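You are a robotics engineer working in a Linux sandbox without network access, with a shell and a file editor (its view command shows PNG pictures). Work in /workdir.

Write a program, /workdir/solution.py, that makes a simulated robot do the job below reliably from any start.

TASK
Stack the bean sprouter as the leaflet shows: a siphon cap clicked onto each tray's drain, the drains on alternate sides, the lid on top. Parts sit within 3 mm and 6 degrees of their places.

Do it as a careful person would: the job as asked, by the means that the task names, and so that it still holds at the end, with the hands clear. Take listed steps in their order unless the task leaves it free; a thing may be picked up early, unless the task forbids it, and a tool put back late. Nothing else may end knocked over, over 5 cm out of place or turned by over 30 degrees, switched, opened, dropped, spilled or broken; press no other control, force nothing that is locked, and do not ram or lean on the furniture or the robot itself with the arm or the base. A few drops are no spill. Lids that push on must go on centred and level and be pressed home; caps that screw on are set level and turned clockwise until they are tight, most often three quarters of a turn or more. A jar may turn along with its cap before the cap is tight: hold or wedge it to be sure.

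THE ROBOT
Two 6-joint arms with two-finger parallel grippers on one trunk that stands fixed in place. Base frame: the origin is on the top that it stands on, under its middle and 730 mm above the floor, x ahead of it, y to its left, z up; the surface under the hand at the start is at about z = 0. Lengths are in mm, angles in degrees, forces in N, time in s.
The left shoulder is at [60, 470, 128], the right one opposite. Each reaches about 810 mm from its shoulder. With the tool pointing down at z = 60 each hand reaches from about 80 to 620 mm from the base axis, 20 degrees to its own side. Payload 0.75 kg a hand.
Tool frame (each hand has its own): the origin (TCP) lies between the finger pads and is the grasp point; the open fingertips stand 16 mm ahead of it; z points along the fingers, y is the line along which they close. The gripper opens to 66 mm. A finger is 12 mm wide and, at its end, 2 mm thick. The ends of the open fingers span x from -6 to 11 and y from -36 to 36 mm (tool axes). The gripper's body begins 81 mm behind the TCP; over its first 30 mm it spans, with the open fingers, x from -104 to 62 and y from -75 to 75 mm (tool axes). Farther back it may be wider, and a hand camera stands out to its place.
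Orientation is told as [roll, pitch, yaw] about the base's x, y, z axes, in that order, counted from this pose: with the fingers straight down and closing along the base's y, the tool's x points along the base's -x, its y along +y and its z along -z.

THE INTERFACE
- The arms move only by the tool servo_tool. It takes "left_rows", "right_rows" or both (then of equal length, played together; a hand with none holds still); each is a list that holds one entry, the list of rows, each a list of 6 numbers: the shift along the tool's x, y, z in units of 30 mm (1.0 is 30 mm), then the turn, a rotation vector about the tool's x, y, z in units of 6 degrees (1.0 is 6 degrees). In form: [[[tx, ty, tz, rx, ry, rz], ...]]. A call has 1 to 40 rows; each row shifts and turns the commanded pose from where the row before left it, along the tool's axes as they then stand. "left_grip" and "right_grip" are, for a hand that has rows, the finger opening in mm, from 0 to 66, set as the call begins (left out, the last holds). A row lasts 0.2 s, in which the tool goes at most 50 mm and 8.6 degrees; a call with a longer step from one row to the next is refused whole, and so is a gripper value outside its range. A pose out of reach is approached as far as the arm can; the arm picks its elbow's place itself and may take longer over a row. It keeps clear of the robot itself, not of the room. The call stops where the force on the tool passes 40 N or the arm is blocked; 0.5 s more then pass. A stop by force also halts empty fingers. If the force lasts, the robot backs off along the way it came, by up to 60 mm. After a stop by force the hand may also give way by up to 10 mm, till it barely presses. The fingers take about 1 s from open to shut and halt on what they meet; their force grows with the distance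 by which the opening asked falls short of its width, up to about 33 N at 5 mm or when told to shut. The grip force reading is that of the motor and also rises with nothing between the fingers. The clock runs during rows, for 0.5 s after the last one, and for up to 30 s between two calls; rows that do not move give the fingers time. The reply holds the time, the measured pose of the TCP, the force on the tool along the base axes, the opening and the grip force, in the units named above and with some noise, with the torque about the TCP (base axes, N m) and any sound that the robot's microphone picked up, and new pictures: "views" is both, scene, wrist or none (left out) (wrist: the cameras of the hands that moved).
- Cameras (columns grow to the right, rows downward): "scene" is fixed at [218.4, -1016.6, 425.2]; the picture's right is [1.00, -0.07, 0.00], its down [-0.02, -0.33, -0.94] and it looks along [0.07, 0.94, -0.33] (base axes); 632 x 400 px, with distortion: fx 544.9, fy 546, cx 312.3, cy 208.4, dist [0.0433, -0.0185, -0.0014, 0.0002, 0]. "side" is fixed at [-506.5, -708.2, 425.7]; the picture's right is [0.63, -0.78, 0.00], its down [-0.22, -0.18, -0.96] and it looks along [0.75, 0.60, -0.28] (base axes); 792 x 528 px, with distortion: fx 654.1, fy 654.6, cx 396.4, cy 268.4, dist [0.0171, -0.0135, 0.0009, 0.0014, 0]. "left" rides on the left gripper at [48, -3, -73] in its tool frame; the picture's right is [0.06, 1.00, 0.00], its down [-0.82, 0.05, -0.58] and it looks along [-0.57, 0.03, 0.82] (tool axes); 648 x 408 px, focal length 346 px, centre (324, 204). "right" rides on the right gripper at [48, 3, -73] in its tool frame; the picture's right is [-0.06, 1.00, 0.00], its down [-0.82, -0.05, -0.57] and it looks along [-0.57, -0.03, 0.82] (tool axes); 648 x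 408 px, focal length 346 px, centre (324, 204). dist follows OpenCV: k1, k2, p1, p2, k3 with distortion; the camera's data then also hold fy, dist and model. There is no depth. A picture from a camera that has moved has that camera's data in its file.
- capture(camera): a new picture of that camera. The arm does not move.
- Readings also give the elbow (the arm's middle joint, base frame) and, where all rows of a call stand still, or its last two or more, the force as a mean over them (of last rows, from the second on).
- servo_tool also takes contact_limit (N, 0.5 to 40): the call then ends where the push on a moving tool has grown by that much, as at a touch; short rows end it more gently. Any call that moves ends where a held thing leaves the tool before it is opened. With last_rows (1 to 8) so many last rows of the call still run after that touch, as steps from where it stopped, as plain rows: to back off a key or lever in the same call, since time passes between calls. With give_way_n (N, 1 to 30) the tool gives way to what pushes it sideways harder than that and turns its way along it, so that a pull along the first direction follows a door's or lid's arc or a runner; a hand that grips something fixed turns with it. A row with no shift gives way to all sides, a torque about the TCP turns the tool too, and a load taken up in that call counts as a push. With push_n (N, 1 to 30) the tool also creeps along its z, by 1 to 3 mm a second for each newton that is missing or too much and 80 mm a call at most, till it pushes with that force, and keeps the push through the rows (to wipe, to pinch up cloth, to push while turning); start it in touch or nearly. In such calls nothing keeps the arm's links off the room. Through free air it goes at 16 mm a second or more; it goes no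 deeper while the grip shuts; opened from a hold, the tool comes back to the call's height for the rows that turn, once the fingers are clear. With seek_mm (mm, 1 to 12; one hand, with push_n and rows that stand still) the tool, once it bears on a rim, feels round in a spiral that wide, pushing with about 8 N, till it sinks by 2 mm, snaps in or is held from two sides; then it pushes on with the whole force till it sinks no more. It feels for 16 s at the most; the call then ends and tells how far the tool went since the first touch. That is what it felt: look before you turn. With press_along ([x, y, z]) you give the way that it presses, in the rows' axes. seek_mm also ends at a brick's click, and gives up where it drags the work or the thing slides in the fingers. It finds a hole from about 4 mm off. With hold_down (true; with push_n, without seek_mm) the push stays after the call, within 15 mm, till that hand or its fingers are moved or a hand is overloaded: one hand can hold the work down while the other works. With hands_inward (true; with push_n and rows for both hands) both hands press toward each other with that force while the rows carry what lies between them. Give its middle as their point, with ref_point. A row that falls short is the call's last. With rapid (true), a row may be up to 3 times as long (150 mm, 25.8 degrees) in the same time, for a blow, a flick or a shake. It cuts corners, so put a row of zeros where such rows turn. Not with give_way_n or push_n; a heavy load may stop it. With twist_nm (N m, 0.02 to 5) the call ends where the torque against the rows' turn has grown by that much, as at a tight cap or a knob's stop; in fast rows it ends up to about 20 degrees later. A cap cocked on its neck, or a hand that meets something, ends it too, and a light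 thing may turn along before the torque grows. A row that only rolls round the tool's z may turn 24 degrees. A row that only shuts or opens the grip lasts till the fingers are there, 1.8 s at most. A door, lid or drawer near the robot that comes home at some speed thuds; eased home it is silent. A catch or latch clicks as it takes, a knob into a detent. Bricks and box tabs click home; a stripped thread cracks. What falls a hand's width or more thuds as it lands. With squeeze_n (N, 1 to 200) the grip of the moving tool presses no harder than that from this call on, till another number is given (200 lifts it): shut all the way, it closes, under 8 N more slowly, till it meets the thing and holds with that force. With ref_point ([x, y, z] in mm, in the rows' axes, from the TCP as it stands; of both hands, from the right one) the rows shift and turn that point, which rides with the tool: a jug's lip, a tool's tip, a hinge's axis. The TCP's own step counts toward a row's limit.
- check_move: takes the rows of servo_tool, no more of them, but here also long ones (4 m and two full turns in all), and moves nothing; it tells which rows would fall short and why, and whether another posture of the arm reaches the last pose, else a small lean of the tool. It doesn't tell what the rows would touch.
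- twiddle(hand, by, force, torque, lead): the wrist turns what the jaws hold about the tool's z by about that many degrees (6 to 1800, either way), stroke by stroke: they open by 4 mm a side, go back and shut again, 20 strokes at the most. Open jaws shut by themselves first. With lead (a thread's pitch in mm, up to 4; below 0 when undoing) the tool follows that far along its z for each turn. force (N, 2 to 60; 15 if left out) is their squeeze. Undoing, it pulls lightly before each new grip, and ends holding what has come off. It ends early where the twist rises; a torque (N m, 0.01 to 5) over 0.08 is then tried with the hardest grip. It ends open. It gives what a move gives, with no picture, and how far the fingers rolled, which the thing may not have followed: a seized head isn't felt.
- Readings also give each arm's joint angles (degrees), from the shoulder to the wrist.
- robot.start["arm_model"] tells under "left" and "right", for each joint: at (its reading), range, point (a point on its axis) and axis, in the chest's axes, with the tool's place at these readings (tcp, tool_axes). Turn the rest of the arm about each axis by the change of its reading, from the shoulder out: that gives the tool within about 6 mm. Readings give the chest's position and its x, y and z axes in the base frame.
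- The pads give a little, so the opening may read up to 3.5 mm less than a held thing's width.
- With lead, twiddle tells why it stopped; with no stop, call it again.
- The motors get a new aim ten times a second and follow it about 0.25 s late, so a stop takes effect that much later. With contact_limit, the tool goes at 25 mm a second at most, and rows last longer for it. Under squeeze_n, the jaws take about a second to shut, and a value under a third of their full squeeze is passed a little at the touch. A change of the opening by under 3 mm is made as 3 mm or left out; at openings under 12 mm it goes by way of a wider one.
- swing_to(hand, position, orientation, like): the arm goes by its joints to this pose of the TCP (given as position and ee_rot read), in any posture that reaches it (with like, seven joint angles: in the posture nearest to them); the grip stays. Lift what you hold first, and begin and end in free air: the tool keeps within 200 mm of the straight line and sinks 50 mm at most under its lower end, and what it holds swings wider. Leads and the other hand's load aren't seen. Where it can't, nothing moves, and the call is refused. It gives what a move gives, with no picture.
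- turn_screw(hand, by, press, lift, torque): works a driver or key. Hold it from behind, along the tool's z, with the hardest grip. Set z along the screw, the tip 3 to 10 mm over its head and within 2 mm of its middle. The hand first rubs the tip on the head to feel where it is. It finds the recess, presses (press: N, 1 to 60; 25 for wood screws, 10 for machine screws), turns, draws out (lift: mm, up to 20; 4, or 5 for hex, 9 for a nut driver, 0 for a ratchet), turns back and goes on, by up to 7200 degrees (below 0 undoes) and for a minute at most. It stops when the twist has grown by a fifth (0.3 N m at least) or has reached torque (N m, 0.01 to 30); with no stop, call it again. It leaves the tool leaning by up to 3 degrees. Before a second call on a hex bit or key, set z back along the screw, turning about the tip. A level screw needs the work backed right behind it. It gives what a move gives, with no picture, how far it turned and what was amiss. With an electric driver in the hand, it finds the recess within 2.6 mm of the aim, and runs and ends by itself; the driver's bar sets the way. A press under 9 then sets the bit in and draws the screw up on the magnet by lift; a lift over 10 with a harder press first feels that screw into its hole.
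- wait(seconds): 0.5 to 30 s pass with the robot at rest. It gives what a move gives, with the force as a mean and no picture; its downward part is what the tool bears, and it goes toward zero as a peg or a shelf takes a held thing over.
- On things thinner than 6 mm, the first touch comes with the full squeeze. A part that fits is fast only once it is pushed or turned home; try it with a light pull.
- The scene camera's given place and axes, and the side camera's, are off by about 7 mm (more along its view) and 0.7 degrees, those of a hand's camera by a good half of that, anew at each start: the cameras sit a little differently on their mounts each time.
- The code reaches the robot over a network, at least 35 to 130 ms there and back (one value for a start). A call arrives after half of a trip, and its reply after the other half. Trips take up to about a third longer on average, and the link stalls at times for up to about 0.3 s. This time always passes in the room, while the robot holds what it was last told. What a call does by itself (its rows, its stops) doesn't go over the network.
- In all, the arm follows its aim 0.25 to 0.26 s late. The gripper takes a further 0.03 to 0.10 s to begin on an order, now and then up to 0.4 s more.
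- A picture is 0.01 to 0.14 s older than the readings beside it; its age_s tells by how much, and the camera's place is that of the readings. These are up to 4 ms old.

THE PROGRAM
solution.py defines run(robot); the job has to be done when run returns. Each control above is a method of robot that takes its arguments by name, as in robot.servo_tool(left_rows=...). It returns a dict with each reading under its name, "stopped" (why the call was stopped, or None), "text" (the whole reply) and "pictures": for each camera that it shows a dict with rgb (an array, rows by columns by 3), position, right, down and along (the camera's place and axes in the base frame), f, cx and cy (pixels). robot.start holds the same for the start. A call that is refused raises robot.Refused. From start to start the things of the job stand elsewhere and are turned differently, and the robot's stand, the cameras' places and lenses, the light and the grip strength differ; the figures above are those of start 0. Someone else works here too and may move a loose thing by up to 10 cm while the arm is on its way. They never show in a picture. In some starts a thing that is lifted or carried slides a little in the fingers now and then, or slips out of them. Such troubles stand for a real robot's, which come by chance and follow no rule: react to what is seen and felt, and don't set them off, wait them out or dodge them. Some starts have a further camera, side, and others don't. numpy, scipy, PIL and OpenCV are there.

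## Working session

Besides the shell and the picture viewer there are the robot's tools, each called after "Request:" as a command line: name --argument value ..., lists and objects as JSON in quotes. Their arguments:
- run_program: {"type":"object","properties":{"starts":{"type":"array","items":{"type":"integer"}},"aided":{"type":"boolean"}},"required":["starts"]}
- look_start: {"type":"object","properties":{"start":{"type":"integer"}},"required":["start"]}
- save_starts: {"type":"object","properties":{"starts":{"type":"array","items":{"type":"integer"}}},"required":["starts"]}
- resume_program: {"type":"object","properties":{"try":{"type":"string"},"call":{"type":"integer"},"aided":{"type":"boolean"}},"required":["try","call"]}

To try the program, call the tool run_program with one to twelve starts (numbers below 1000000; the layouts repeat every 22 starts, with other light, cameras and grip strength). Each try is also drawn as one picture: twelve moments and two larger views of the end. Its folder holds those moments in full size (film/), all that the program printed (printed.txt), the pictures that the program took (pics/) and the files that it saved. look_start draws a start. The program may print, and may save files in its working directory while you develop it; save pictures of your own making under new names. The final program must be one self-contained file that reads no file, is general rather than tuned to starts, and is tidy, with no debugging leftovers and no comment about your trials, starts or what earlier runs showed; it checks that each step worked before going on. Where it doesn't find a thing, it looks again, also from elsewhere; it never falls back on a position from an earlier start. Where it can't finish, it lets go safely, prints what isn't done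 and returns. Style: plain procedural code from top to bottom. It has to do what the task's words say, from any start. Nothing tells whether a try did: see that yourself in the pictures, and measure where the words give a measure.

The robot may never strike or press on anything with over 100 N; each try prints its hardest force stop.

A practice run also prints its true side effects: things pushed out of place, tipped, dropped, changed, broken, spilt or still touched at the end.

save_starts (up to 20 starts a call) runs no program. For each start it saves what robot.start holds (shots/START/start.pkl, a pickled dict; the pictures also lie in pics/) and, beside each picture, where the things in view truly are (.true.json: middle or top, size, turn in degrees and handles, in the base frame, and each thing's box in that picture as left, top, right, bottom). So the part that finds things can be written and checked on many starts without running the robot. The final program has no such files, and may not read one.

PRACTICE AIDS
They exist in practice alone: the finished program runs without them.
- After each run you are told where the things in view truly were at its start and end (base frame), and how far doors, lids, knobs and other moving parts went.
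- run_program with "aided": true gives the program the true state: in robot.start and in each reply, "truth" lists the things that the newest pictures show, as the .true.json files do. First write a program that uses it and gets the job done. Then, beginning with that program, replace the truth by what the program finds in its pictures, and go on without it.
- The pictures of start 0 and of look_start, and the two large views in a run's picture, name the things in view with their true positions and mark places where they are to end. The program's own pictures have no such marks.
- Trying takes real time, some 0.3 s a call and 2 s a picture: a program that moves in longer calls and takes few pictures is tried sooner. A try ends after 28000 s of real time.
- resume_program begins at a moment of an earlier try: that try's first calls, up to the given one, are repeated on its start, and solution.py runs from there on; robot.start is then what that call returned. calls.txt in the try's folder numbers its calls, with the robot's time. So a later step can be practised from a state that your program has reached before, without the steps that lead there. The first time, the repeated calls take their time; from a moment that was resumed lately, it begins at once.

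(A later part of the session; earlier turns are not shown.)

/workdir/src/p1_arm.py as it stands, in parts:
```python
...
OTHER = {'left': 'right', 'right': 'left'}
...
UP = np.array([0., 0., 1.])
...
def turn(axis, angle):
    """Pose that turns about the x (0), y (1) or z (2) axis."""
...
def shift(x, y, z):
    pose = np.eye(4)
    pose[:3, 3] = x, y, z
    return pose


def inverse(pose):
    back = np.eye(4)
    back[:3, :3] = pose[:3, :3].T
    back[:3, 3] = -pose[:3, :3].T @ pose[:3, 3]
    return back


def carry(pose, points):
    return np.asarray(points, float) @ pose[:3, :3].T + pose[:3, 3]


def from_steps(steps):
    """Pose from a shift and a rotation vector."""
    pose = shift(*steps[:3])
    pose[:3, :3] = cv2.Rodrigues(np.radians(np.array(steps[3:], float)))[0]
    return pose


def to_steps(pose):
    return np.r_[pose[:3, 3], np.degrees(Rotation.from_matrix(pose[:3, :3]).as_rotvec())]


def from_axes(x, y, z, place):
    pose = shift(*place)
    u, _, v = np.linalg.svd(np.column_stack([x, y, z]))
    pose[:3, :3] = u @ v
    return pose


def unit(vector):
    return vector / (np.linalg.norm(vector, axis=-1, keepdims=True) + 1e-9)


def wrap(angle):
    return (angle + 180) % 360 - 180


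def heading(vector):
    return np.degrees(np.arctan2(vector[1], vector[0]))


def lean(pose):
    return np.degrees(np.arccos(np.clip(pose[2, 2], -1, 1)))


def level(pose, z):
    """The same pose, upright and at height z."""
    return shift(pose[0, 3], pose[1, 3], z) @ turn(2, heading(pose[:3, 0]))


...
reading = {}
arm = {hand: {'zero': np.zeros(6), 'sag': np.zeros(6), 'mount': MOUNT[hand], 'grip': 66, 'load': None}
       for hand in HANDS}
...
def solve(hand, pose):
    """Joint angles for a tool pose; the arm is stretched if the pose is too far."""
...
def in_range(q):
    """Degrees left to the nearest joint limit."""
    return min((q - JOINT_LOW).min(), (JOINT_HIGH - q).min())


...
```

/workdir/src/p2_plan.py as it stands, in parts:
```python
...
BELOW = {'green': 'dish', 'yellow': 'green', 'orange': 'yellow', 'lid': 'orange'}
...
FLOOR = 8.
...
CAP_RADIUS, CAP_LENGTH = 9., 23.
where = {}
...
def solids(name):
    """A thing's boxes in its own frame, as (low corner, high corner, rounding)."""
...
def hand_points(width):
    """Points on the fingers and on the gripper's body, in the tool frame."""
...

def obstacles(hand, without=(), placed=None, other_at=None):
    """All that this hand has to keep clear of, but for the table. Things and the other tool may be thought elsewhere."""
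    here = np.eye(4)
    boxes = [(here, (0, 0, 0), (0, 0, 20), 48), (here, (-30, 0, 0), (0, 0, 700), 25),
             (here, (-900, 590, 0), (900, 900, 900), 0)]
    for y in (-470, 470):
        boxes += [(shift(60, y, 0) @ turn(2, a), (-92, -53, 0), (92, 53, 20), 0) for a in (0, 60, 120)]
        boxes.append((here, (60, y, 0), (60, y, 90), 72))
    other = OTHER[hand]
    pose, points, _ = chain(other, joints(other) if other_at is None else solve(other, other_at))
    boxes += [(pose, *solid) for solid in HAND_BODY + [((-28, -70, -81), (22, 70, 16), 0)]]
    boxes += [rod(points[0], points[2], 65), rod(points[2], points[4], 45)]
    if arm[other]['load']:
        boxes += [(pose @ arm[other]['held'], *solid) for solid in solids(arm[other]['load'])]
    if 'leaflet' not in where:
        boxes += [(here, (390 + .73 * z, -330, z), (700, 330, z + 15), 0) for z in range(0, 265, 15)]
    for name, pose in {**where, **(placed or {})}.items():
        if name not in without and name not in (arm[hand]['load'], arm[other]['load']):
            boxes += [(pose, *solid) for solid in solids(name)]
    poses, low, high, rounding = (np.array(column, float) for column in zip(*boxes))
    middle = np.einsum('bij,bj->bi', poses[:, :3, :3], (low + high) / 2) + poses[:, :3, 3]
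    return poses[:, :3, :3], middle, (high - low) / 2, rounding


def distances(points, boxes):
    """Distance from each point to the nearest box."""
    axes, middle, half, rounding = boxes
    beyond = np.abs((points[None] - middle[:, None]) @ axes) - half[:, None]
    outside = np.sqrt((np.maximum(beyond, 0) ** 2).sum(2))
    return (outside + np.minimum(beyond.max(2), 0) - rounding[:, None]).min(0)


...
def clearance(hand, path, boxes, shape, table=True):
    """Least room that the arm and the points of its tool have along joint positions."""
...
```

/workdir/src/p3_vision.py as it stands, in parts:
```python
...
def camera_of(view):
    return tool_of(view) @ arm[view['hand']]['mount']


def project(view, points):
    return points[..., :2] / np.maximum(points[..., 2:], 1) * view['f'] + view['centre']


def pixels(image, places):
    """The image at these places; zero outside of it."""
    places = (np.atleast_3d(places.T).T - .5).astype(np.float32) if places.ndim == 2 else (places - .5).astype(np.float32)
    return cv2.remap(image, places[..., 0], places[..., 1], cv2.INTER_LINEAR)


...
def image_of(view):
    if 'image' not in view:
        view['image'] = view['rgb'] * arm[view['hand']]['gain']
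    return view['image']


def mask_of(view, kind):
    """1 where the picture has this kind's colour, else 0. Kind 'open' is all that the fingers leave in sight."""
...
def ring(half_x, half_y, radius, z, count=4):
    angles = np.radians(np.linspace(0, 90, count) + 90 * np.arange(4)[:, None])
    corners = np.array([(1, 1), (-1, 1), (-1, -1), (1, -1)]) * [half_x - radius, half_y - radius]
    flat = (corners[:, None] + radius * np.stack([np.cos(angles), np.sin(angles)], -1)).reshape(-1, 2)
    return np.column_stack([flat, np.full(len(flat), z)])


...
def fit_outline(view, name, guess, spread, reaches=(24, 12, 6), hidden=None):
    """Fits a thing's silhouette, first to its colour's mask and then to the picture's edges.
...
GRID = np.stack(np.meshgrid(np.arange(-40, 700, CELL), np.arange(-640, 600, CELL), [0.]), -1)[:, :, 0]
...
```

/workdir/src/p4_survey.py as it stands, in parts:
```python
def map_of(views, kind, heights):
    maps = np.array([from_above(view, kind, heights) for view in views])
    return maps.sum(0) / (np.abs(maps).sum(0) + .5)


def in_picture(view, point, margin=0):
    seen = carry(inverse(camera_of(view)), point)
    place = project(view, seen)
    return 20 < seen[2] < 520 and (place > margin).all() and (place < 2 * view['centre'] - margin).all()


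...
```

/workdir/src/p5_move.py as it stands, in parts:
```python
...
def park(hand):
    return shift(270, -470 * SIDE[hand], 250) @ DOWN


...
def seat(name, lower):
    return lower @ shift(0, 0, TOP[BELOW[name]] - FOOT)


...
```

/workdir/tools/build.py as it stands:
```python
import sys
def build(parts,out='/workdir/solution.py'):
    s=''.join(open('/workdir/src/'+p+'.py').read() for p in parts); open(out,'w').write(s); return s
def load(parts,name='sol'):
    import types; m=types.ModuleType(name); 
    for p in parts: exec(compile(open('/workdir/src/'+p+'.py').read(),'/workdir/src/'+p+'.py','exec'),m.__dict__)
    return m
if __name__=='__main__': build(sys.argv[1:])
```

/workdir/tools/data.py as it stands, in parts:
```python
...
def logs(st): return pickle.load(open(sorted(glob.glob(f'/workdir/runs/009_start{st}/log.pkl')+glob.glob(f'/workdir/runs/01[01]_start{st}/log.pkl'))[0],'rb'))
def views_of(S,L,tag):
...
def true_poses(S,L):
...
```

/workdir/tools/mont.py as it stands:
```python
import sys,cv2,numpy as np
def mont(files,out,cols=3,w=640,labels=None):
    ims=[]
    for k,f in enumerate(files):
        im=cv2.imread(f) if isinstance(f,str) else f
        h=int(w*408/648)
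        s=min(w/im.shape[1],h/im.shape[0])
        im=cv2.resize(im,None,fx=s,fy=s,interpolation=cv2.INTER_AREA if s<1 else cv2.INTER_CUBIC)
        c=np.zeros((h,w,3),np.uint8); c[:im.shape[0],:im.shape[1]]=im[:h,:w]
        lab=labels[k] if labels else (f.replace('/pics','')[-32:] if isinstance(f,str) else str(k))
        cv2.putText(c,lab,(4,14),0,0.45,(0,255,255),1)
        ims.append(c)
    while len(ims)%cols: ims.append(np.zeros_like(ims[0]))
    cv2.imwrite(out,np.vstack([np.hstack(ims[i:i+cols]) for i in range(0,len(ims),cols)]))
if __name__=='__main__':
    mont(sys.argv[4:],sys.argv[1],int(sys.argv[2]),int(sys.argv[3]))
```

View /workdir/tmp/m.png

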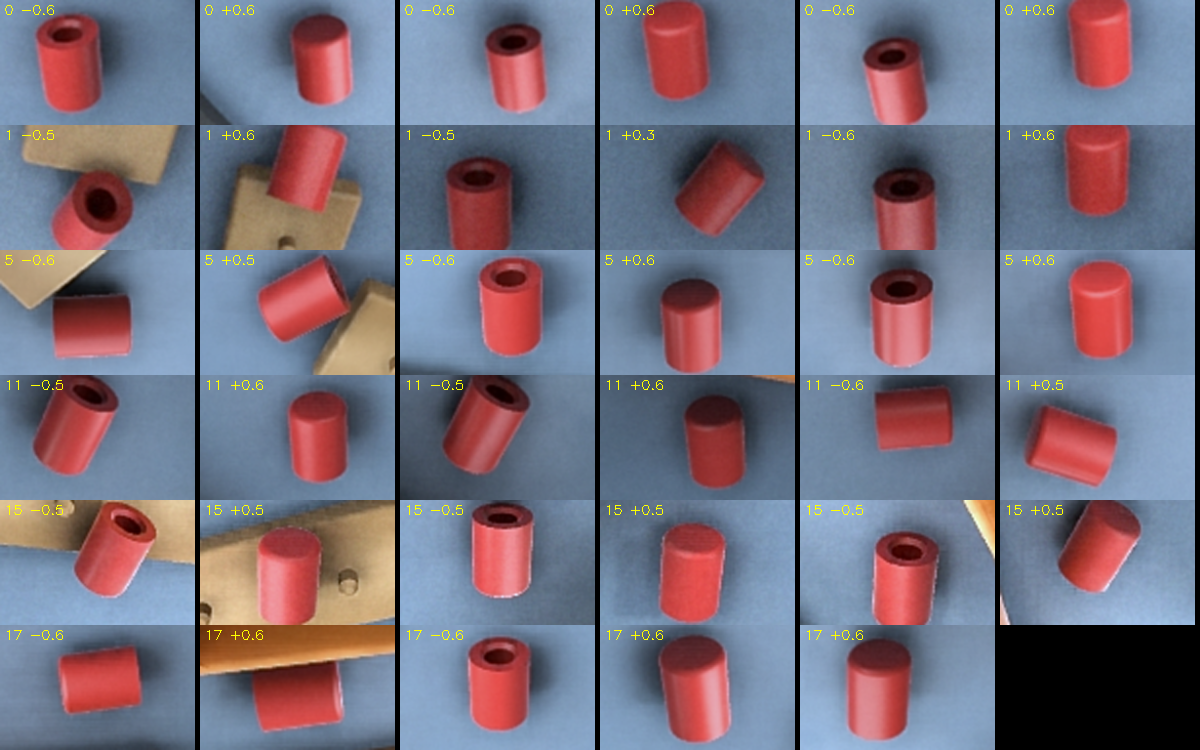

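```bash
cd /workdir; export OMP_NUM_THREADS=1
cat > tools/ev_cap.py <<'EOF'
import sys; sys.path.insert(0,'tools')
from data import *
def grasp(S,phi,deep=2.):
    # cap frame: z to the closed end, x down when lying. phi = tilt from straight down toward the bore
    g=S.turn(1,90+phi)@S.turn(2,180)
    return g
for st in range(22):
    S=load(['p1_arm','p2_plan','p3_vision','p4_survey','p5_move']); T=true_poses(S,logs(st)); S.where.update({n:T[n] for n in T if not n.startswith('cap')}); S.reading.update(logs(st)[0]['r'])
    def G(phi):
        g=S.turn(1,90+phi)
        if g[0,0]<0: g=g@S.turn(2,180)
        tip=S.carry(g,[8.3,0,16]); return S.shift(6-tip[0],0,-1-S.carry(g,[3.4,0,16])[2])@g
    W=dict(S.where); s=''
    for first in (0,180):
        S.where.update(W)
        for n,yaw in (('green',first),('yellow',180),('orange',180)):
            S.where[n]=S.seat(n,S.where[S.BELOW[n]])@S.turn(2,yaw)
            for h in ('right','left'):
                B=S.obstacles(h,other_at=S.park(S.OTHER[h])); best=(-9,0,0,0)
                for phi in (45,50,55):
                    for a in range(0,360,10):
                        p=[S.solve(h,S.where[n]@S.shift(45,0,21.5+z)@S.turn(2,a)@G(phi)) for z in (0,25,45)]
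                        r=min(S.in_range(q) for q in p)
                        if r<2: continue
                        c=S.clearance(h,p,B,S.hand_points(26))
                        if min(c,r)>best[0]: best=(min(c,r),phi,a,c)
                s+=' %s%2d/%2d/%3d'%(h[0],*best[:3])
            s+=' '
        s+='|'
    print(st,s)
print(G(50)); 
EOF
python3 tools/ev_cap.py
```

```text
0  r 1/55/ 30 l 9/55/  0  r 9/55/  0 l 3/55/340  r 1/55/ 70 l 9/55/  0 | r 9/55/  0 l 6/55/350  r 1/55/290 l 9/55/  0  r 9/55/  0 l 1/55/330 |
1  r 9/55/  0 l 9/55/  0  r 9/55/  0 l 9/55/  0  r 9/55/  0 l 7/55/ 10 | r 9/55/  0 l 9/55/  0  r 9/55/  0 l 9/55/  0  r 9/55/  0 l 9/55/  0 |
2  r 7/55/350 l 9/55/  0  r 9/55/  0 l 6/55/350  r 2/55/340 l 9/55/  0 | r 9/55/  0 l 7/55/350  r 4/55/350 l 9/55/  0  r 9/55/  0 l 3/55/340 |
3  r 6/55/ 10 l 7/55/350  r 9/55/  0 l 1/55/ 70  r 1/55/ 30 l 7/55/350 | r 9/55/  0 l 1/55/ 70  r 3/55/ 20 l 7/50/  0  r 9/55/  0 l 1/55/290 |
4  r 9/55/  0 l 9/55/  0  r 9/55/  0 l 7/55/ 10  r 9/55/  0 l 9/55/  0 | r 9/55/  0 l 9/55/  0  r 9/55/  0 l 9/55/  0  r 9/55/  0 l 3/55/ 20 |
5  r 3/55/ 10 l 9/55/  0  r 9/55/  0 l 1/55/330  r 1/55/290 l 9/55/  0 | r 9/55/  0 l 2/55/340  r 1/55/ 30 l 9/55/  0  r 9/55/  0 l 1/55/290 |
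6  r 9/55/  0 l 9/55/  0  r 9/55/  0 l 9/55/  0  r 9/55/  0 l 9/55/  0 | r 9/55/  0 l 9/55/  0  r 9/55/  0 l 9/55/  0  r 9/55/  0 l 7/55/ 10 |
7  r 2/55/ 20 l 9/55/  0  r 9/55/  0 l 1/55/330  r 1/55/ 70 l 9/55/  0 | r 9/55/  0 l 3/55/340  r 1/55/ 30 l 9/55/  0  r 9/55/  0 l 1/55/290 |
8  r 3/55/ 20 l 9/55/  0  r 9/55/  0 l 1/55/290  r 1/55/ 70 l 9/55/  0 | r 9/55/  0 l 1/55/330  r 1/55/ 30 l 9/55/  0  r 9/55/  0 l 1/55/290 |
9  r 9/55/  0 l 9/55/  0  r 9/55/  0 l 9/55/  0  r 9/55/  0 l 9/55/  0 | r 9/55/  0 l 9/55/  0  r 9/55/  0 l 9/55/  0  r 7/55/350 l 7/55/ 10 |
10  r 1/55/330 l 9/55/  0  r 9/55/  0 l 7/55/350  r 1/55/290 l 9/55/  0 | r 9/55/  0 l 9/55/  0  r 1/55/ 70 l 9/55/  0  r 9/55/  0 l 6/55/350 |
11  r 7/55/350 l 9/55/  0  r 1/55/290 l 9/55/  0  r 7/55/350 l 5/55/350 | r 1/55/290 l 9/55/  0  r 7/55/350 l 7/55/350  r 1/55/290 l 9/55/  0 |
12  r 9/55/  0 l 7/55/350  r 9/55/  0 l 1/55/ 70  r 3/55/ 20 l 7/55/350 | r 9/55/  0 l 1/55/ 70  r 6/55/ 10 l 7/55/350  r 9/55/  0 l 1/55/ 70 |
13  r 9/55/  0 l 9/55/  0  r 9/55/  0 l 7/55/ 10  r 9/55/  0 l 9/55/  0 | r 9/55/  0 l 9/55/  0  r 9/55/  0 l 9/55/  0  r 7/55/350 l 7/55/ 10 |
14  r 1/55/ 30 l 9/55/  0  r 7/55/ 10 l 3/55/340  r 1/55/290 l 9/55/  0 | r 7/55/ 10 l 7/55/350  r 1/55/290 l 9/55/  0  r 7/55/ 10 l 1/55/330 |
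15  r 1/55/ 30 l 9/55/  0  r 9/55/  0 l 1/55/330  r 1/55/ 70 l 9/55/  0 | r 9/55/  0 l 3/55/340  r 1/55/ 30 l 9/55/  0  r 9/55/  0 l 1/55/290 |
16  r 9/55/  0 l 9/55/  0  r 9/55/  0 l 9/55/  0  r 7/55/350 l 9/55/  0 | r 9/55/  0 l 9/55/  0  r 9/55/  0 l 9/55/  0  r 9/55/  0 l 9/55/  0 |
17  r 1/55/290 l 9/55/  0  r 7/55/ 10 l 6/55/350  r 1/55/ 70 l 9/55/  0 | r 7/55/ 10 l 7/55/350  r 1/55/ 70 l 9/55/  0  r 7/55/ 10 l 3/55/340 |
18  r 9/55/  0 l 9/55/  0  r 7/55/350 l 9/55/  0  r 9/55/  0 l 9/55/  0 | r 7/55/350 l 9/55/  0  r 9/55/  0 l 9/55/  0  r 3/55/340 l 9/55/  0 |
19  r 9/55/  0 l 9/55/  0  r 9/55/  0 l 9/55/  0  r 7/55/350 l 5/55/ 10 | r 9/55/  0 l 9/55/  0  r 9/55/  0 l 7/55/ 10  r 9/55/  0 l 9/55/  0 |
20  r 9/55/  0 l 9/55/  0  r 9/55/  0 l 9/55/  0  r 9/55/  0 l 9/55/  0 | r 9/55/  0 l 9/55/  0  r 9/55/  0 l 9/55/  0  r 9/55/  0 l 9/55/  0 |
21  r 2/55/340 l 9/55/  0  r 9/55/  0 l 9/55/  0  r 1/55/290 l 9/55/  0 | r 9/55/  0 l 9/55/  0  r 1/55/330 l 9/55/  0  r 9/55/  0 l 7/55/350 |
[[  0.77   0.     0.64 -10.64]
 [  0.    -1.     0.     0.  ]
 [  0.64   0.    -0.77   9.07]
 [  0.     0.     0.     1.  ]]
```

```bash
cd /workdir; export OMP_NUM_THREADS=1
cat > src/p4b_caps.py <<'EOF'


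# ---------------------------------------------------------------- finding the caps

CAP_SPREAD = np.array([5., 5, 5, 15, 15, 15])


def cap_frame(place, axis):
    """A cap's pose from its middle and the way to its closed end; where it lies, y is level."""
    level_axis = unit(np.cross(UP, axis) + [0, 1e-3, 0])
    return from_axes(np.cross(level_axis, axis), level_axis, axis, place)


def red_spot(view, place, reach):
    """The point at the place's depth that lies behind the nearest cap-sized red patch, or None."""
    camera = camera_of(view)
    seen = carry(inverse(camera), place)
    if not in_picture(view, place, -20):
        return None
    mask = (mask_of(view, 'cap') * mask_of(view, 'open')).astype(np.uint8)
    _, _, stats, middles = cv2.connectedComponentsWithStats(mask)
    scale = seen[2] / view['f']
    areas, shifts = stats[1:, 4] * scale ** 2, (middles[1:] + .5 - project(view, seen)) * scale
    near = [way for area, way in zip(areas, shifts) if 120 < area < 1100 and np.linalg.norm(way) < reach]
    return carry(camera, seen + [*min(near, key=np.linalg.norm), 0]) if near else None


def cap_fits(views, guess, reach):
    spots = [(view, red_spot(view, guess[:3, 3], reach)) for view in views]
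    fits = [fit_outline(view, 'cap', shift(*(spot - guess[:3, 3])) @ guess, CAP_SPREAD, (6, 4))
            for view, spot in spots if spot is not None]
    return [fit for fit in fits if fit and fit['match'] > .5 and fit['whole'] > .4]


def blend(fits, guess, spread):
    """The pose that suits the guess and all fits, the cameras' places being a little unsure."""
    normal, pull = np.diag(1 / np.square(spread)), np.zeros(6)
    for fit in fits:
        noise = np.linalg.inv(fit['information'] / 4 + np.diag(.1 / CAP_SPREAD ** 2)) + np.diag([1, 1, 1, .2, .2, .2])
        normal, pull = normal + np.linalg.inv(noise), pull + np.linalg.solve(noise, to_steps(inverse(guess) @ fit['pose']))
    pose = guess @ from_steps(np.linalg.solve(normal, pull))
    return cap_frame(pose[:3, 3], pose[:3, 2])


def bore_vote(fit):
    """Above 0 if the end in sight bears out that the bore is at -z, below 0 if it is the other way round."""
    view, seen = fit['view'], fit['seen']
    facing_us = -seen[:3, 2] @ unit(seen[:3, 3])
    if abs(facing_us) < .3:
        return 0.
    red = [pixels(image_of(view)[..., 0], project(view, carry(seen, ring(r, r, r, np.sign(facing_us) * CAP_LENGTH / 2))))
           for r in (1.5, 7.3)]
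    dark = np.log(np.median(red[1]) + 5) - np.log(np.median(red[0]) + 5)
    return float(np.clip(.2 - dark, -.3, .3) * facing_us * 300 / seen[2, 3])


def fit_cap(views, place):
    """A cap's pose near this place and how sure it is which end is which; None if no cap is there."""
    views = sorted((v for v in views if in_picture(v, place)), key=lambda v: np.linalg.norm(camera_of(v)[:3, 3] - place))[:5]
    axes = [turn(2, yaw)[:3, 0] for yaw in range(0, 180, 30)] + [UP]
    best, found = .4, None
    for axis in axes:
        pose = cap_frame(place, axis)
        for _ in range(2):
            fits = cap_fits(views, pose, 14)
            pose = blend(fits, pose, 3 * CAP_SPREAD)
        score = sum(fit['whole'] * np.exp(-np.sum((fit['pose'][:3, 2] - pose[:3, 2]) ** 2) / .05) for fit in fits)
        if score > best:
            best, found = score, (pose, sum(bore_vote(fit) for fit in fits))
    if found and found[1] < 0:
        return cap_frame(found[0][:3, 3], -found[0][:3, 2]), -found[1]
    return found


def red_places(views, heights):
    """Places at these heights where the views agree on a cap-sized patch of red, the likeliest first."""
    maps = np.array([cv2.GaussianBlur(np.maximum(map_of(views, 'cap', (z,)), 0).astype(np.float32), (0, 0), 1.2)
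                     for z in heights])
    score, places = maps.max(0), []
    score[GRID[..., 1] < -590] = 0
    while len(places) < 6 and score.max() > .25:
        row, column = np.unravel_index(score.argmax(), score.shape)
        places.append(GRID[row, column] + heights[maps[:, row, column].argmax()] * UP)
        cv2.circle(score, (int(column), int(row)), 4, 0, -1)
    return places
EOF
cat > tools/ev_caps.py <<'EOF'
import sys; sys.path.insert(0,'tools')
from data import *
for st in [int(a) for a in sys.argv[1:]] or range(22):
    S=load(['p1_arm','p2_plan','p3_vision','p4_survey','p4b_caps']); D=pickle.load(open(f'tmp/sv{st}.pkl','rb')); S.arm.update(D['arm']); S.where.update(D['where']); L=logs(st); V=views_of(S,L,'survey'); C=views_of(S,L,'cap'); T=true_poses(S,L); t0=time.time(); s=''
    caps=[T[n] for n in T if n.startswith('cap')]
    for p in S.red_places(V,(9,19)):
        f=S.fit_cap(V,p); t=min(caps,key=lambda t:np.linalg.norm(t['centre']-p))
        if np.linalg.norm(t['centre']-p)>20: s+=' FALSE%s%s'%(p,f is not None); continue
        if f is None: s+=' NONE'; continue
        g=S.fit_cap(C,f[0][:3,3])
        s+=' |%3.0f%3.0f%3.0f y%4.0f p%3.0f v%.1f'%(*(f[0][:3,3]-t['centre']),S.wrap(S.heading(f[0][:3,2])-t['yaw']),90-S.lean(f[0]),f[1])
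        s+=' c --' if g is None else ' c z%3.0f y%4.0f p%3.0f v%.1f'%(g[0][2,3]-t['centre'][2],S.wrap(S.heading(g[0][:3,2])-t['yaw']),90-S.lean(g[0]),g[1])
    print(st,s,'%.0fs'%(time.time()-t0))
EOF
python3 tools/ev_caps.py
```

```text
0  |  8  4 -1 y   1 p  2 v0.1 c z -0 y   0 p  0 v0.7 |  8  4  1 y  -0 p  1 v0.4 c z -0 y  -0 p -0 v0.3 |  9  4  1 y   1 p -2 v0.1 c z  0 y  -0 p  1 v0.7 FALSE[680.  80.  19.]True FALSE[672. -84.   9.]True FALSE[696.  84.   9.]True 3s
1  |  8  1  0 y   0 p -1 v0.2 c z  3 y   0 p  0 v0.4 |  8 -1  2 y   1 p  2 v0.3 c z  2 y  -0 p -1 v0.6 |  9 -0  2 y -24 p-31 v0.3 c z  2 y -25 p-33 v0.7 FALSE[ 188. -352.   19.]True |  9 -0  2 y -25 p-31 v0.4 c z  3 y -24 p-32 v0.7 3s
2  | -2  2  1 y -89 p -2 v0.2 c z  1 y  90 p  1 v0.0 | -1  2  1 y-179 p -0 v0.1 c z  1 y   1 p  1 v0.5 | -2  2  2 y   3 p  6 v0.2 c z  1 y   1 p  1 v0.2 FALSE[ 696. -192.   19.]True | -2  3  2 y   3 p  5 v0.2 c z  1 y   1 p  1 v0.2 | -1  2  1 y -89 p -2 v0.2 c z  1 y  90 p  1 v0.0 4s
3  |  8  2 -1 y   1 p -1 v0.1 c z  2 y   0 p -1 v0.2 |  8 -0 -1 y  -1 p  1 v0.4 c z  1 y  -1 p -1 v0.7 |  8  1 -1 y-179 p  1 v0.2 c z  1 y   1 p -1 v0.5 FALSE[ 204. -288.   19.]True FALSE[ 208. -364.   19.]True |  8  2 -0 y   1 p -2 v0.1 c z  2 y   0 p -1 v0.1 4s
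4  |  1 -1 -1 y  -0 p -0 v0.1 c z  0 y  -0 p  1 v0.2 | -0  1 -0 y   1 p -4 v0.1 c z  0 y  -0 p  0 v0.6 |  1  2 -0 y-179 p -1 v0.0 c z  1 y  -0 p  0 v0.5 |  1  2  0 y 180 p  2 v0.1 c z  1 y  -0 p  0 v0.5 |  1 -1 -1 y  -0 p -2 v0.1 c z  0 y  -0 p  1 v0.2 |  1  2  1 y  -0 p  1 v0.3 c z  0 y  -0 p -0 v0.6 4s
5  |  1 -2  1 y   1 p  3 v0.2 c z  1 y  -0 p -1 v0.5 |  1 -5  4 y  90 p  3 v0.1 c z  2 y  90 p  2 v0.1 | -1 -5  1 y  -0 p  1 v0.2 c z  3 y  -1 p -1 v0.4 | -1 -4  2 y  -1 p -1 v0.1 c z  3 y  -1 p -2 v0.4 FALSE[684. 124.  19.]True |  1 -5  5 y  90 p  4 v0.1 c z  2 y  90 p  2 v0.1 3s
6  |  2 -1 -2 y  -0 p  2 v0.5 c z  2 y  -0 p -1 v0.0 | -3 -0 -0 y   1 p  2 v0.1 c z -0 y  -0 p -2 v0.4 | -1 -5  1 y 179 p  2 v0.0 c z  1 y  -1 p  0 v0.4 | -2 -0  0 y   0 p  1 v0.1 c z -0 y  -1 p -2 v0.6 3s
7  |  4  2  1 y   1 p  1 v0.4 c z -0 y   1 p  1 v0.7 |  4  2 -2 y  -0 p  2 v0.2 c z -1 y  -1 p  1 v0.6 |  5  3  4 y   1 p -3 v0.1 c z  1 y  -0 p -4 v0.4 FALSE[596. 156.  19.]True |  4  2  1 y   1 p -0 v0.4 c z -0 y   1 p  1 v0.7 FALSE[612. 160.  19.]True 3s
8  |  6 -2 -1 y   1 p  2 v0.6 c z  2 y   1 p  2 v0.5 |  6  0  0 y   2 p  3 v0.2 c z  3 y   0 p  1 v0.7 |  7 -2  1 y  -0 p  2 v0.2 c z  2 y   0 p -4 v0.6 FALSE[692. 252.   9.]True FALSE[676. 248.  19.]True FALSE[ 160. -232.   19.]True 3s
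9  |  4  1  1 y-180 p -0 v0.2 c z  2 y  -0 p  5 v0.1 |  5  0  0 y  -1 p -0 v0.1 c z  0 y   0 p -2 v0.3 |  5 -0  2 y  -1 p -2 v0.1 c z  0 y  -0 p -2 v0.6 FALSE[696. -84.   9.]True |  4  1  0 y-180 p  1 v0.2 c z  2 y   0 p  5 v0.0 3s
10  | -1 -1  3 y-180 p -0 v0.0 c z  1 y   0 p -1 v0.3 | -1  1  1 y   3 p -5 v0.2 c z  0 y   0 p -1 v0.4 |  1 -0 -0 y  -0 p  1 v0.2 c z  1 y  -0 p -1 v0.5 | -1  1  1 y   2 p -4 v0.2 c z  0 y   0 p -1 v0.4 3s
11  | -5  0 -0 y   1 p -1 v0.2 c z  1 y   0 p -0 v0.2 | -6  2 -0 y-180 p -1 v0.0 c z -0 y  -0 p -1 v0.1 | -8 -0  2 y  90 p  2 v0.2 c z  2 y  90 p  2 v0.1 FALSE[ 656. -140.    9.]True FALSE[ 640. -144.    9.]True FALSE[ 672. -144.    9.]True 3s
12  |  8 -0  1 y  -0 p -0 v0.1 c z  1 y  -0 p  2 v0.3 |  7 -1  1 y  -1 p  1 v0.2 c z  1 y  -1 p  1 v0.5 |  8 -1 -1 y   0 p  1 v0.2 c z  0 y   0 p  0 v0.5 FALSE[644. 148.  19.]True FALSE[660. 152.  19.]True NONE 3s
13  | -3 -2  0 y 180 p  1 v0.1 c z -0 y  -0 p  2 v0.0 |  0 -2 -2 y  -1 p -0 v0.2 c z  1 y  -1 p -0 v0.3 |  5 -5 -0 y   0 p -3 v0.1 c z  2 y 173 p 85 v0.3 | -3 -2  1 y 180 p  0 v0.2 c z -0 y  -0 p  3 v0.1 3s
14  |  6  3  3 y   1 p  0 v0.2 c z  0 y   1 p -1 v0.1 |  5  2  1 y   2 p  2 v0.4 c z -0 y   1 p -0 v0.7 |  5  4  3 y   1 p -0 v0.2 c z  0 y   1 p  0 v0.4 |  5  2  1 y   2 p  1 v0.4 c z -0 y   1 p -0 v0.7 3s
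15  | -1  4  1 y   1 p  2 v0.3 c z -0 y   1 p -1 v0.2 |  3  6 -0 y   1 p  3 v0.0 c z  1 y  -0 p -1 v0.4 |  4  3 -1 y   4 p  0 v0.1 c z  1 y   4 p -2 v0.2 | -0  4  0 y  -0 p  2 v0.3 c z -0 y   1 p -1 v0.2 |  4  3 -1 y   3 p -1 v0.3 c z  1 y   4 p -2 v0.2 |  3  6 -0 y   1 p  3 v0.1 c z  1 y  -0 p -0 v0.3 4s
16  | -1 -1 -1 y  -0 p  0 v0.2 c z  2 y  -0 p -1 v0.3 | -4 -1  0 y  -1 p  3 v0.2 c z  2 y  -1 p  1 v0.7 | -4 -3 -0 y -84 p  6 v0.1 c z  1 y -84 p  2 v0.0 FALSE[656. 152.   9.]True FALSE[552. 196.  19.]True FALSE[568. 200.   9.]True 2s
17  |  3 -8 -2 y   0 p -3 v0.2 c z  3 y   0 p -1 v0.2 | -1 -3 -2 y   1 p -2 v0.1 c z  1 y  -1 p -1 v0.8 FALSE[696. 152.   9.]True FALSE[608. 208.  19.]True FALSE[676. 152.  19.]True | -0 -3 -1 y   0 p -2 v0.0 c z  1 y  -1 p -2 v0.8 3s
18  |  3  1 -1 y  -0 p  2 v0.4 c z  0 y   0 p -0 v0.7 |  3  1 -0 y -88 p  2 v0.1 c z  0 y -88 p  1 v0.1 |  2  2 -1 y  94 p -6 v0.0 c z -1 y -88 p  4 v0.0 FALSE[636. 184.  19.]True FALSE[652. 188.   9.]True |  3  1 -0 y -88 p  2 v0.1 c z -0 y -88 p  1 v0.1 3s
19  | -0 -2  3 y-180 p -0 v0.1 c z  1 y   0 p -0 v0.8 |  1 -1 -0 y  -1 p  1 v0.1 c z  1 y  -1 p  1 v0.4 FALSE[656. 196.   9.]True FALSE[640. 192.  19.]True FALSE[572. 244.  19.]True FALSE[672. 200.   9.]True 2s
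20  |  4  1  4 y  -0 p -3 v0.1 c z  1 y   0 p -1 v0.2 |  3  1  3 y   1 p -0 v0.1 c z  2 y   2 p  4 v0.6 |  3  0  2 y  -1 p -3 v0.0 c z  1 y  -0 p -1 v0.1 FALSE[628. 248.   9.]True FALSE[612. 244.  19.]True FALSE[644. 252.   9.]True 3s
21  |  2 -3 -0 y   1 p  2 v0.3 c z  1 y  -0 p  0 v0.6 |  2 -7  0 y  -1 p -3 v0.2 c z  0 y  -1 p -1 v0.2 |  1 -3  1 y  -0 p  0 v0.0 c z  2 y   0 p  1 v0.5 FALSE[660. 176.   9.]True FALSE[644. 172.  19.]True |  2 -3  0 y   1 p  2 v0.3 c z  1 y  -0 p  1 v0.6 3s
```

```bash
cd /workdir; export OMP_NUM_THREADS=1
cat > tools/ev_bore.py <<'EOF'
import sys; sys.path.insert(0,'tools')
from data import *
R=[]
for st in range(22):
    S=load(['p1_arm','p2_plan','p3_vision','p4_survey','p4b_caps']); D=pickle.load(open(f'tmp/sv{st}.pkl','rb')); S.arm.update(D['arm']); S.where.update(D['where']); L=logs(st); V=views_of(S,L,'survey'); C=views_of(S,L,'cap'); T=true_poses(S,L)
    for t in [T[n] for n in T if n.startswith('cap')]:
        g=S.fit_cap(C,np.array(t['centre']))
        if g is None or abs(S.wrap(S.heading(g[0][:3,2])-t['yaw']))>10: continue
        for f in S.cap_fits(V+C,g[0],14):
            v,seen=f['view'],f['seen']; fu=-seen[:3,2]@S.unit(seen[:3,3]); z=np.sign(fu)*11.5; im=S.image_of(v)[...,0]
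            P=lambda rs,zz=z:np.concatenate([S.pixels(im,S.project(v,S.carry(seen,S.ring(r,r,r,zz))))[0] for r in rs])
            a=np.log(np.median(P([7.3]))+5)-np.log(np.median(P([1.5]))+5)
            b=np.log(np.percentile(P([7]),30)+5)-np.log(np.percentile(P([1,2,3]),20)+5)
            R.append((fu,seen[2,3],a,b))
R=np.array(R)
for lo,hi in ((.2,.3),(.3,.4),(.4,.5),(.5,.65),(.65,1)):
    for d0,d1 in ((0,260),(260,400),(400,600)):
        for s in (1,-1):
            m=(R[:,0]*s>lo)&(R[:,0]*s<hi)&(R[:,1]>d0)&(R[:,1]<d1)
            if m.sum(): print((lo,hi),(d0,d1),'closed' if s>0 else 'bore  ',m.sum(),np.percentile(R[m,2],[0,10,50,90,100]),np.percentile(R[m,3],[0,10,50,90,100]))
EOF
python3 tools/ev_bore.py
```

```text
(0.2, 0.3) (0, 260) closed 3 [-0.1  -0.09 -0.03 -0.01  0.  ] [-0.1  -0.1  -0.1  -0.02  0.  ]
(0.2, 0.3) (0, 260) bore   4 [-0.25 -0.17  0.07  0.25  0.31] [-0.2  -0.12  0.08  0.28  0.37]
(0.2, 0.3) (260, 400) closed 15 [-0.15 -0.15 -0.05  0.05  0.1 ] [-0.17 -0.16 -0.1  -0.    0.02]
(0.2, 0.3) (260, 400) bore   14 [-0.24 -0.09  0.13  0.42  0.45] [-0.15 -0.05  0.15  0.39  0.41]
(0.2, 0.3) (400, 600) closed 5 [-0.18 -0.13 -0.04  0.05  0.05] [-0.17 -0.16 -0.13 -0.07 -0.06]
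(0.2, 0.3) (400, 600) bore   1 [0.53 0.53 0.53 0.53 0.53] [0.45 0.45 0.45 0.45 0.45]
(0.3, 0.4) (0, 260) closed 4 [-0.12 -0.08  0.01  0.06  0.07] [-0.14 -0.14 -0.09 -0.05 -0.05]
(0.3, 0.4) (0, 260) bore   6 [-0.36 -0.36 -0.09  0.42  0.78] [-0.5  -0.3   0.08  0.59  0.92]
(0.3, 0.4) (260, 400) closed 24 [-0.13 -0.11 -0.04  0.1   0.13] [-0.18 -0.16 -0.09 -0.04 -0.01]
(0.3, 0.4) (260, 400) bore   22 [-0.11 -0.05  0.28  0.75  0.8 ] [-0.13 -0.05  0.31  0.76  0.84]
(0.3, 0.4) (400, 600) closed 3 [-0.15 -0.12  0.    0.01  0.02] [-0.23 -0.22 -0.19 -0.06 -0.02]
(0.3, 0.4) (400, 600) bore   1 [0.95 0.95 0.95 0.95 0.95] [0.87 0.87 0.87 0.87 0.87]
(0.4, 0.5) (0, 260) closed 9 [-0.34 -0.12 -0.02  0.06  0.08] [-3.6  -0.86 -0.09 -0.01  0.  ]
(0.4, 0.5) (0, 260) bore   13 [-0.09  0.03  0.32  0.38  0.39] [0.   0.06 0.41 0.57 0.69]
(0.4, 0.5) (260, 400) closed 36 [-0.13 -0.1  -0.04  0.07  0.11] [-0.18 -0.16 -0.09 -0.02  0.01]
(0.4, 0.5) (260, 400) bore   19 [-0.14  0.05  0.24  0.64  0.75] [-1.24  0.2   0.48  0.83  1.29]
(0.4, 0.5) (400, 600) closed 6 [-0.06 -0.05  0.07  0.23  0.37] [-0.14 -0.1  -0.05  0.09  0.15]
(0.4, 0.5) (400, 600) bore   5 [0.1  0.16 0.37 0.68 0.81] [0.06 0.21 0.52 0.7  0.78]
(0.5, 0.65) (0, 260) closed 57 [-0.29 -0.08 -0.01  0.05  0.09] [-0.52 -0.18 -0.1  -0.05  0.01]
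(0.5, 0.65) (0, 260) bore   43 [0.   0.31 0.55 0.93 1.17] [0.   0.3  0.58 0.94 1.22]
(0.5, 0.65) (260, 400) closed 36 [-0.15 -0.11 -0.04  0.08  0.23] [-0.2  -0.17 -0.11 -0.03  0.11]
(0.5, 0.65) (260, 400) bore   20 [0.05 0.19 0.51 0.83 1.44] [0.1  0.31 0.63 0.77 1.28]
(0.5, 0.65) (400, 600) closed 17 [-0.13 -0.12 -0.06  0.1   0.16] [-0.25 -0.18 -0.12  0.03  0.06]
(0.5, 0.65) (400, 600) bore   7 [-0.04 -0.04  0.23  0.9   1.03] [-0.04  0.02  0.37  0.91  1.03]
(0.65, 1) (0, 260) closed 4 [-0.23 -0.19 -0.08 -0.01  0.01] [-0.22 -0.2  -0.15 -0.14 -0.13]
(0.65, 1) (0, 260) bore   3 [0.63 0.69 0.91 1.05 1.08] [0.59 0.66 0.93 1.01 1.02]
(0.65, 1) (260, 400) closed 7 [-0.14 -0.13 -0.04  0.07  0.14] [-0.24 -0.21 -0.12 -0.1  -0.1 ]
(0.65, 1) (260, 400) bore   4 [0.55 0.56 0.61 0.69 0.7 ] [0.46 0.47 0.56 0.67 0.69]
(0.65, 1) (400, 600) closed 7 [-0.18 -0.15  0.01  0.07  0.1 ] [-0.21 -0.21 -0.08 -0.05 -0.04]
(0.65, 1) (400, 600) bore   8 [0.04 0.37 0.55 0.64 0.78] [0.08 0.34 0.65 0.75 0.8 ]
```

```bash
cd /workdir; export OMP_NUM_THREADS=1
cat > src/p4b_caps.py <<'EOF'


# ---------------------------------------------------------------- finding the caps

CAP_SPREAD = np.array([5., 5, 5, 15, 15, 15])


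def cap_frame(place, axis):
    """A cap's pose from its middle and the way to its closed end; where it lies, y is level."""
    level_axis = unit(np.cross(UP, axis) + [0, 1e-3, 0])
    return from_axes(np.cross(level_axis, axis), level_axis, axis, place)


def red_patches(view):
    """Each red patch's ray in the camera's frame and its area, both for a depth of 1."""
    mask = (mask_of(view, 'cap') * mask_of(view, 'open')).astype(np.uint8)
    _, _, stats, middles = cv2.connectedComponentsWithStats(mask)
    return [(np.r_[(middle + .5 - view['centre']) / view['f'], 1], area / view['f'] ** 2)
            for middle, area in zip(middles[1:], stats[1:, 4]) if area > 30]


def cap_fits(views, guess, reach=14):
    """Fits of a cap's outline to the red patch that lies nearest to the guess in each view."""
    fits = []
    for view in views:
        camera = camera_of(view)
        seen = carry(inverse(camera), guess[:3, 3])
        ways = [ray * seen[2] - seen for ray, area in red_patches(view) if 100 < area * seen[2] ** 2 < 1100]
        way = min(ways, key=np.linalg.norm, default=None)
        if way is not None and np.linalg.norm(way) < reach:
            fits.append(fit_outline(view, 'cap', shift(*camera[:3, :3] @ way) @ guess, CAP_SPREAD, (6, 4)))
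    return [fit for fit in fits if fit and fit['match'] > .5 and fit['whole'] > .35]


def blend(fits, guess, spread):
    """The pose that suits the guess and all fits, the cameras' places being a little unsure."""
    normal, pull = np.diag(1 / np.square(spread)), np.zeros(6)
    for fit in fits:
        noise = np.linalg.inv(fit['information'] / 4 + np.diag(.1 / CAP_SPREAD ** 2)) + np.diag([1, 1, 1, .2, .2, .2])
        normal, pull = normal + np.linalg.inv(noise), pull + np.linalg.solve(noise, to_steps(inverse(guess) @ fit['pose']))
    pose = guess @ from_steps(np.linalg.solve(normal, pull))
    return cap_frame(pose[:3, 3], pose[:3, 2])


def bore_vote(fit):
    """Above 0 if the end in sight bears out that the bore is at -z, below 0 if it is the other way round."""
    view, seen = fit['view'], fit['seen']
    facing_us = -seen[:3, 2] @ unit(seen[:3, 3])
    end, red = np.sign(facing_us) * CAP_LENGTH / 2, image_of(view)[..., 0]
    rim, middle = (pixels(red, project(view, carry(seen, np.vstack([ring(r, r, r, end) for r in radii]))))
                   for radii in ((7,), (1, 2, 3)))
    dark = np.log((np.percentile(rim, 30) + 5) / (np.percentile(middle, 20) + 5))
    return float(np.clip(.4 - 5 * dark, -2, 1) * np.sign(facing_us) * max(abs(facing_us) - .3, 0) ** 2 * 800 / seen[2, 3])


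def fit_cap(views, place):
    """A cap's pose near this place and how sure it is which end is which; None if no cap is there."""
    views = sorted((v for v in views if in_picture(v, place)), key=lambda v: np.linalg.norm(camera_of(v)[:3, 3] - place))[:6]
    best, found = .35, None
    for axis in [turn(2, yaw)[:3, 0] for yaw in range(0, 180, 30)] + [UP]:
        pose = cap_frame(place, axis)
        for _ in range(2):
            fits = cap_fits(views, pose)
            pose = blend(fits, pose, 3 * CAP_SPREAD)
        score = sum(fit['whole'] * np.exp(-np.sum((fit['pose'][:3, 2] - pose[:3, 2]) ** 2) / .05) for fit in fits)
        if score > best:
            best, found = score, (pose, sum(bore_vote(fit) for fit in fits))
    if found and found[1] < 0:
        return cap_frame(found[0][:3, 3], -found[0][:3, 2]), -found[1]
    return found


def resting_place(eye, way):
    """Where a cap that is seen in this direction would lie: in a tray or on the table."""
    for name in sorted((name for name in TOP if name in where), key=lambda name: -where[name][2, 3]):
        place = eye + way * (where[name][2, 3] + FLOOR + CAP_RADIUS - eye[2]) / way[2]
        if (np.abs(carry(inverse(where[name]), place)[:2]) < [75, 55]).all():
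            return place
    return eye + way * (CAP_RADIUS - eye[2]) / way[2]


def red_places(views):
    """Places where the views show something red of a cap's size, the most often seen first."""
    places, leaflet = [], as_boxes([(where['leaflet'], *solid) for solid in solids('leaflet')])
    for view in views:
        camera = camera_of(view)
        for ray, area in red_patches(view):
            eye, way = camera[:3, 3], camera[:3, :3] @ ray
            place = resting_place(eye, way)
            depth = (place - eye) @ camera[:3, 2]
            if (0 < depth < 500 and 60 < area * depth ** 2 < 1100 and place[1] > -595
                    and distances(np.linspace(eye, place, 30), leaflet).min() > 0):
                places.append(place)
    places, found = np.reshape(places, (-1, 3)), []
    while len(places):
        near = np.linalg.norm(places[:, None] - places, axis=2) < 13
        group = near[near.sum(1).argmax()]
        found.append(np.median(places[group], 0))
        places = places[~group]
    return found
EOF
python3 - <<'EOF'
p=open('src/p2_plan.py').read()
old=p[p.index("    poses, low, high, rounding = (np.array"):p.index("def distances")]
p=p.replace(old,"    return as_boxes(boxes)\n\n\n")
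p=p.replace("def obstacles(",'def as_boxes(boxes):\n    """Axes, middles, half sizes and roundings of boxes that are given as (pose, low, high, rounding)."""\n'+old+"def obstacles(")
open('src/p2_plan.py','w').write(p)
p=open('tools/ev_caps.py').read().replace("S.red_places(V,(9,19))","S.red_places(V)")
open('tools/ev_caps.py','w').write(p)
EOF
python3 tools/ev_caps.py | sed 's/ c z[^|F]*//g'
```

```text
0  |  8  4 -0 y   1 p  2 v0.2|  8  4  1 y  -0 p  1 v0.3|  9  4  1 y-179 p  2 v0.0
1  |  9  1 -0 y   0 p  1 v0.2|  9 -1  2 y   1 p  2 v0.2|  9 -0  2 y -25 p-31 v1.2
2  | -1  2  1 y -89 p -2 v0.1| -1  2  2 y   3 p  6 v0.1| -1  2  2 y   1 p  0 v0.0
3  |  8  2 -1 y   1 p -1 v0.2|  8 -0 -0 y  -1 p  1 v0.4|  8  1 -1 y-179 p  1 v0.0
4  |  1 -1 -1 y  -0 p -1 v0.1|  0  1 -1 y   0 p -4 v0.1|  1  2  0 y   1 p -1 v0.8FALSE[ 722.98 -333.09    9.  ]False FALSE[ 726.   -285.12    9.  ]False FALSE[ 726.23 -240.61    9.  ]False FALSE[729.89 -96.44   9.  ]False 3s
5  |  1 -5  4 y  90 p  3 v0.0|  1 -2  1 y   1 p  3 v0.1| -1 -5  0 y  -1 p  1 v0.0
6  |  2 -2 -2 y  -1 p  1 v0.4| -1 -5  1 y  -1 p -1 v0.2| -2 -0 -0 y   0 p  1 v0.2
7  |  4  2 -1 y   0 p  2 v0.4|  4  2  1 y   1 p  1 v0.3|  5  3  3 y   1 p -3 v0.0
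8  |  7  0  1 y   2 p  3 v0.2|  6 -2 -2 y   1 p  2 v0.5|  7 -2  1 y   0 p  2 v0.6
9  |  5 -0  2 y  -1 p -2 v0.3|  5  0  0 y  -0 p -0 v0.1|  4  0  1 y   0 p -1 v0.1
10  |  1  0 -1 y  -0 p  1 v0.3| -1 -1  2 y   0 p -0 v0.1| -1  0  1 y   3 p -5 v0.1
11  | -5  0 -0 y   0 p -1 v0.4| -6  2 -1 y   0 p  1 v0.5| -8 -0  1 y  90 p  2 v0.2
12  |  8 -0 -0 y  -0 p -0 v0.6|  7 -1 -0 y   0 p  1 v0.8|  7 -1  1 y  -1 p  1 v0.3
13  |  1 -2 -2 y  -1 p -0 v0.3|  5 -5 -0 y   0 p -3 v0.1| -3 -2  0 y  -0 p -1 v0.3
14  |  6  3  3 y   1 p -0 v0.1|  5  4  3 y   1 p  0 v0.1|  5  2  1 y   2 p  1 v0.1
15  | -0  4  1 y   1 p  3 v0.5|  3  5 -1 y   1 p  3 v0.3|  4  3 -1 y   4 p  1 v0.5
16  | -1 -1 -0 y  -1 p  1 v0.4| -4 -3  2 y -84 p  7 v0.1| -4 -1  0 y  -1 p  2 v0.2
17  |  2 -7 -1 y   0 p -2 v0.1| -0 -3 -1 y  -0 p -2 v0.1| -0 -4 -2 y -85 p  6 v0.0
18  |  3  1 -0 y  -0 p  2 v0.2|  3  1 -0 y  92 p -2 v0.0|  3  2 -0 y -87 p  6 v0.2
19  |  1 -1 -1 y  -1 p  1 v0.3| -0 -2  3 y   0 p  1 v0.1|  1 -3  4 y  91 p  0 v0.0FALSE[ 727.61 -347.32    9.  ]False 2s
20  |  3  0  3 y  -1 p -3 v0.0|  4  1  4 y   0 p -6 v0.1|  3  1  2 y   1 p -0 v0.0
21  |  2 -3 -0 y   1 p  2 v0.2|  2 -7  1 y  -0 p -3 v0.2|  1 -3  1 y  -0 p -0 v0.2
```

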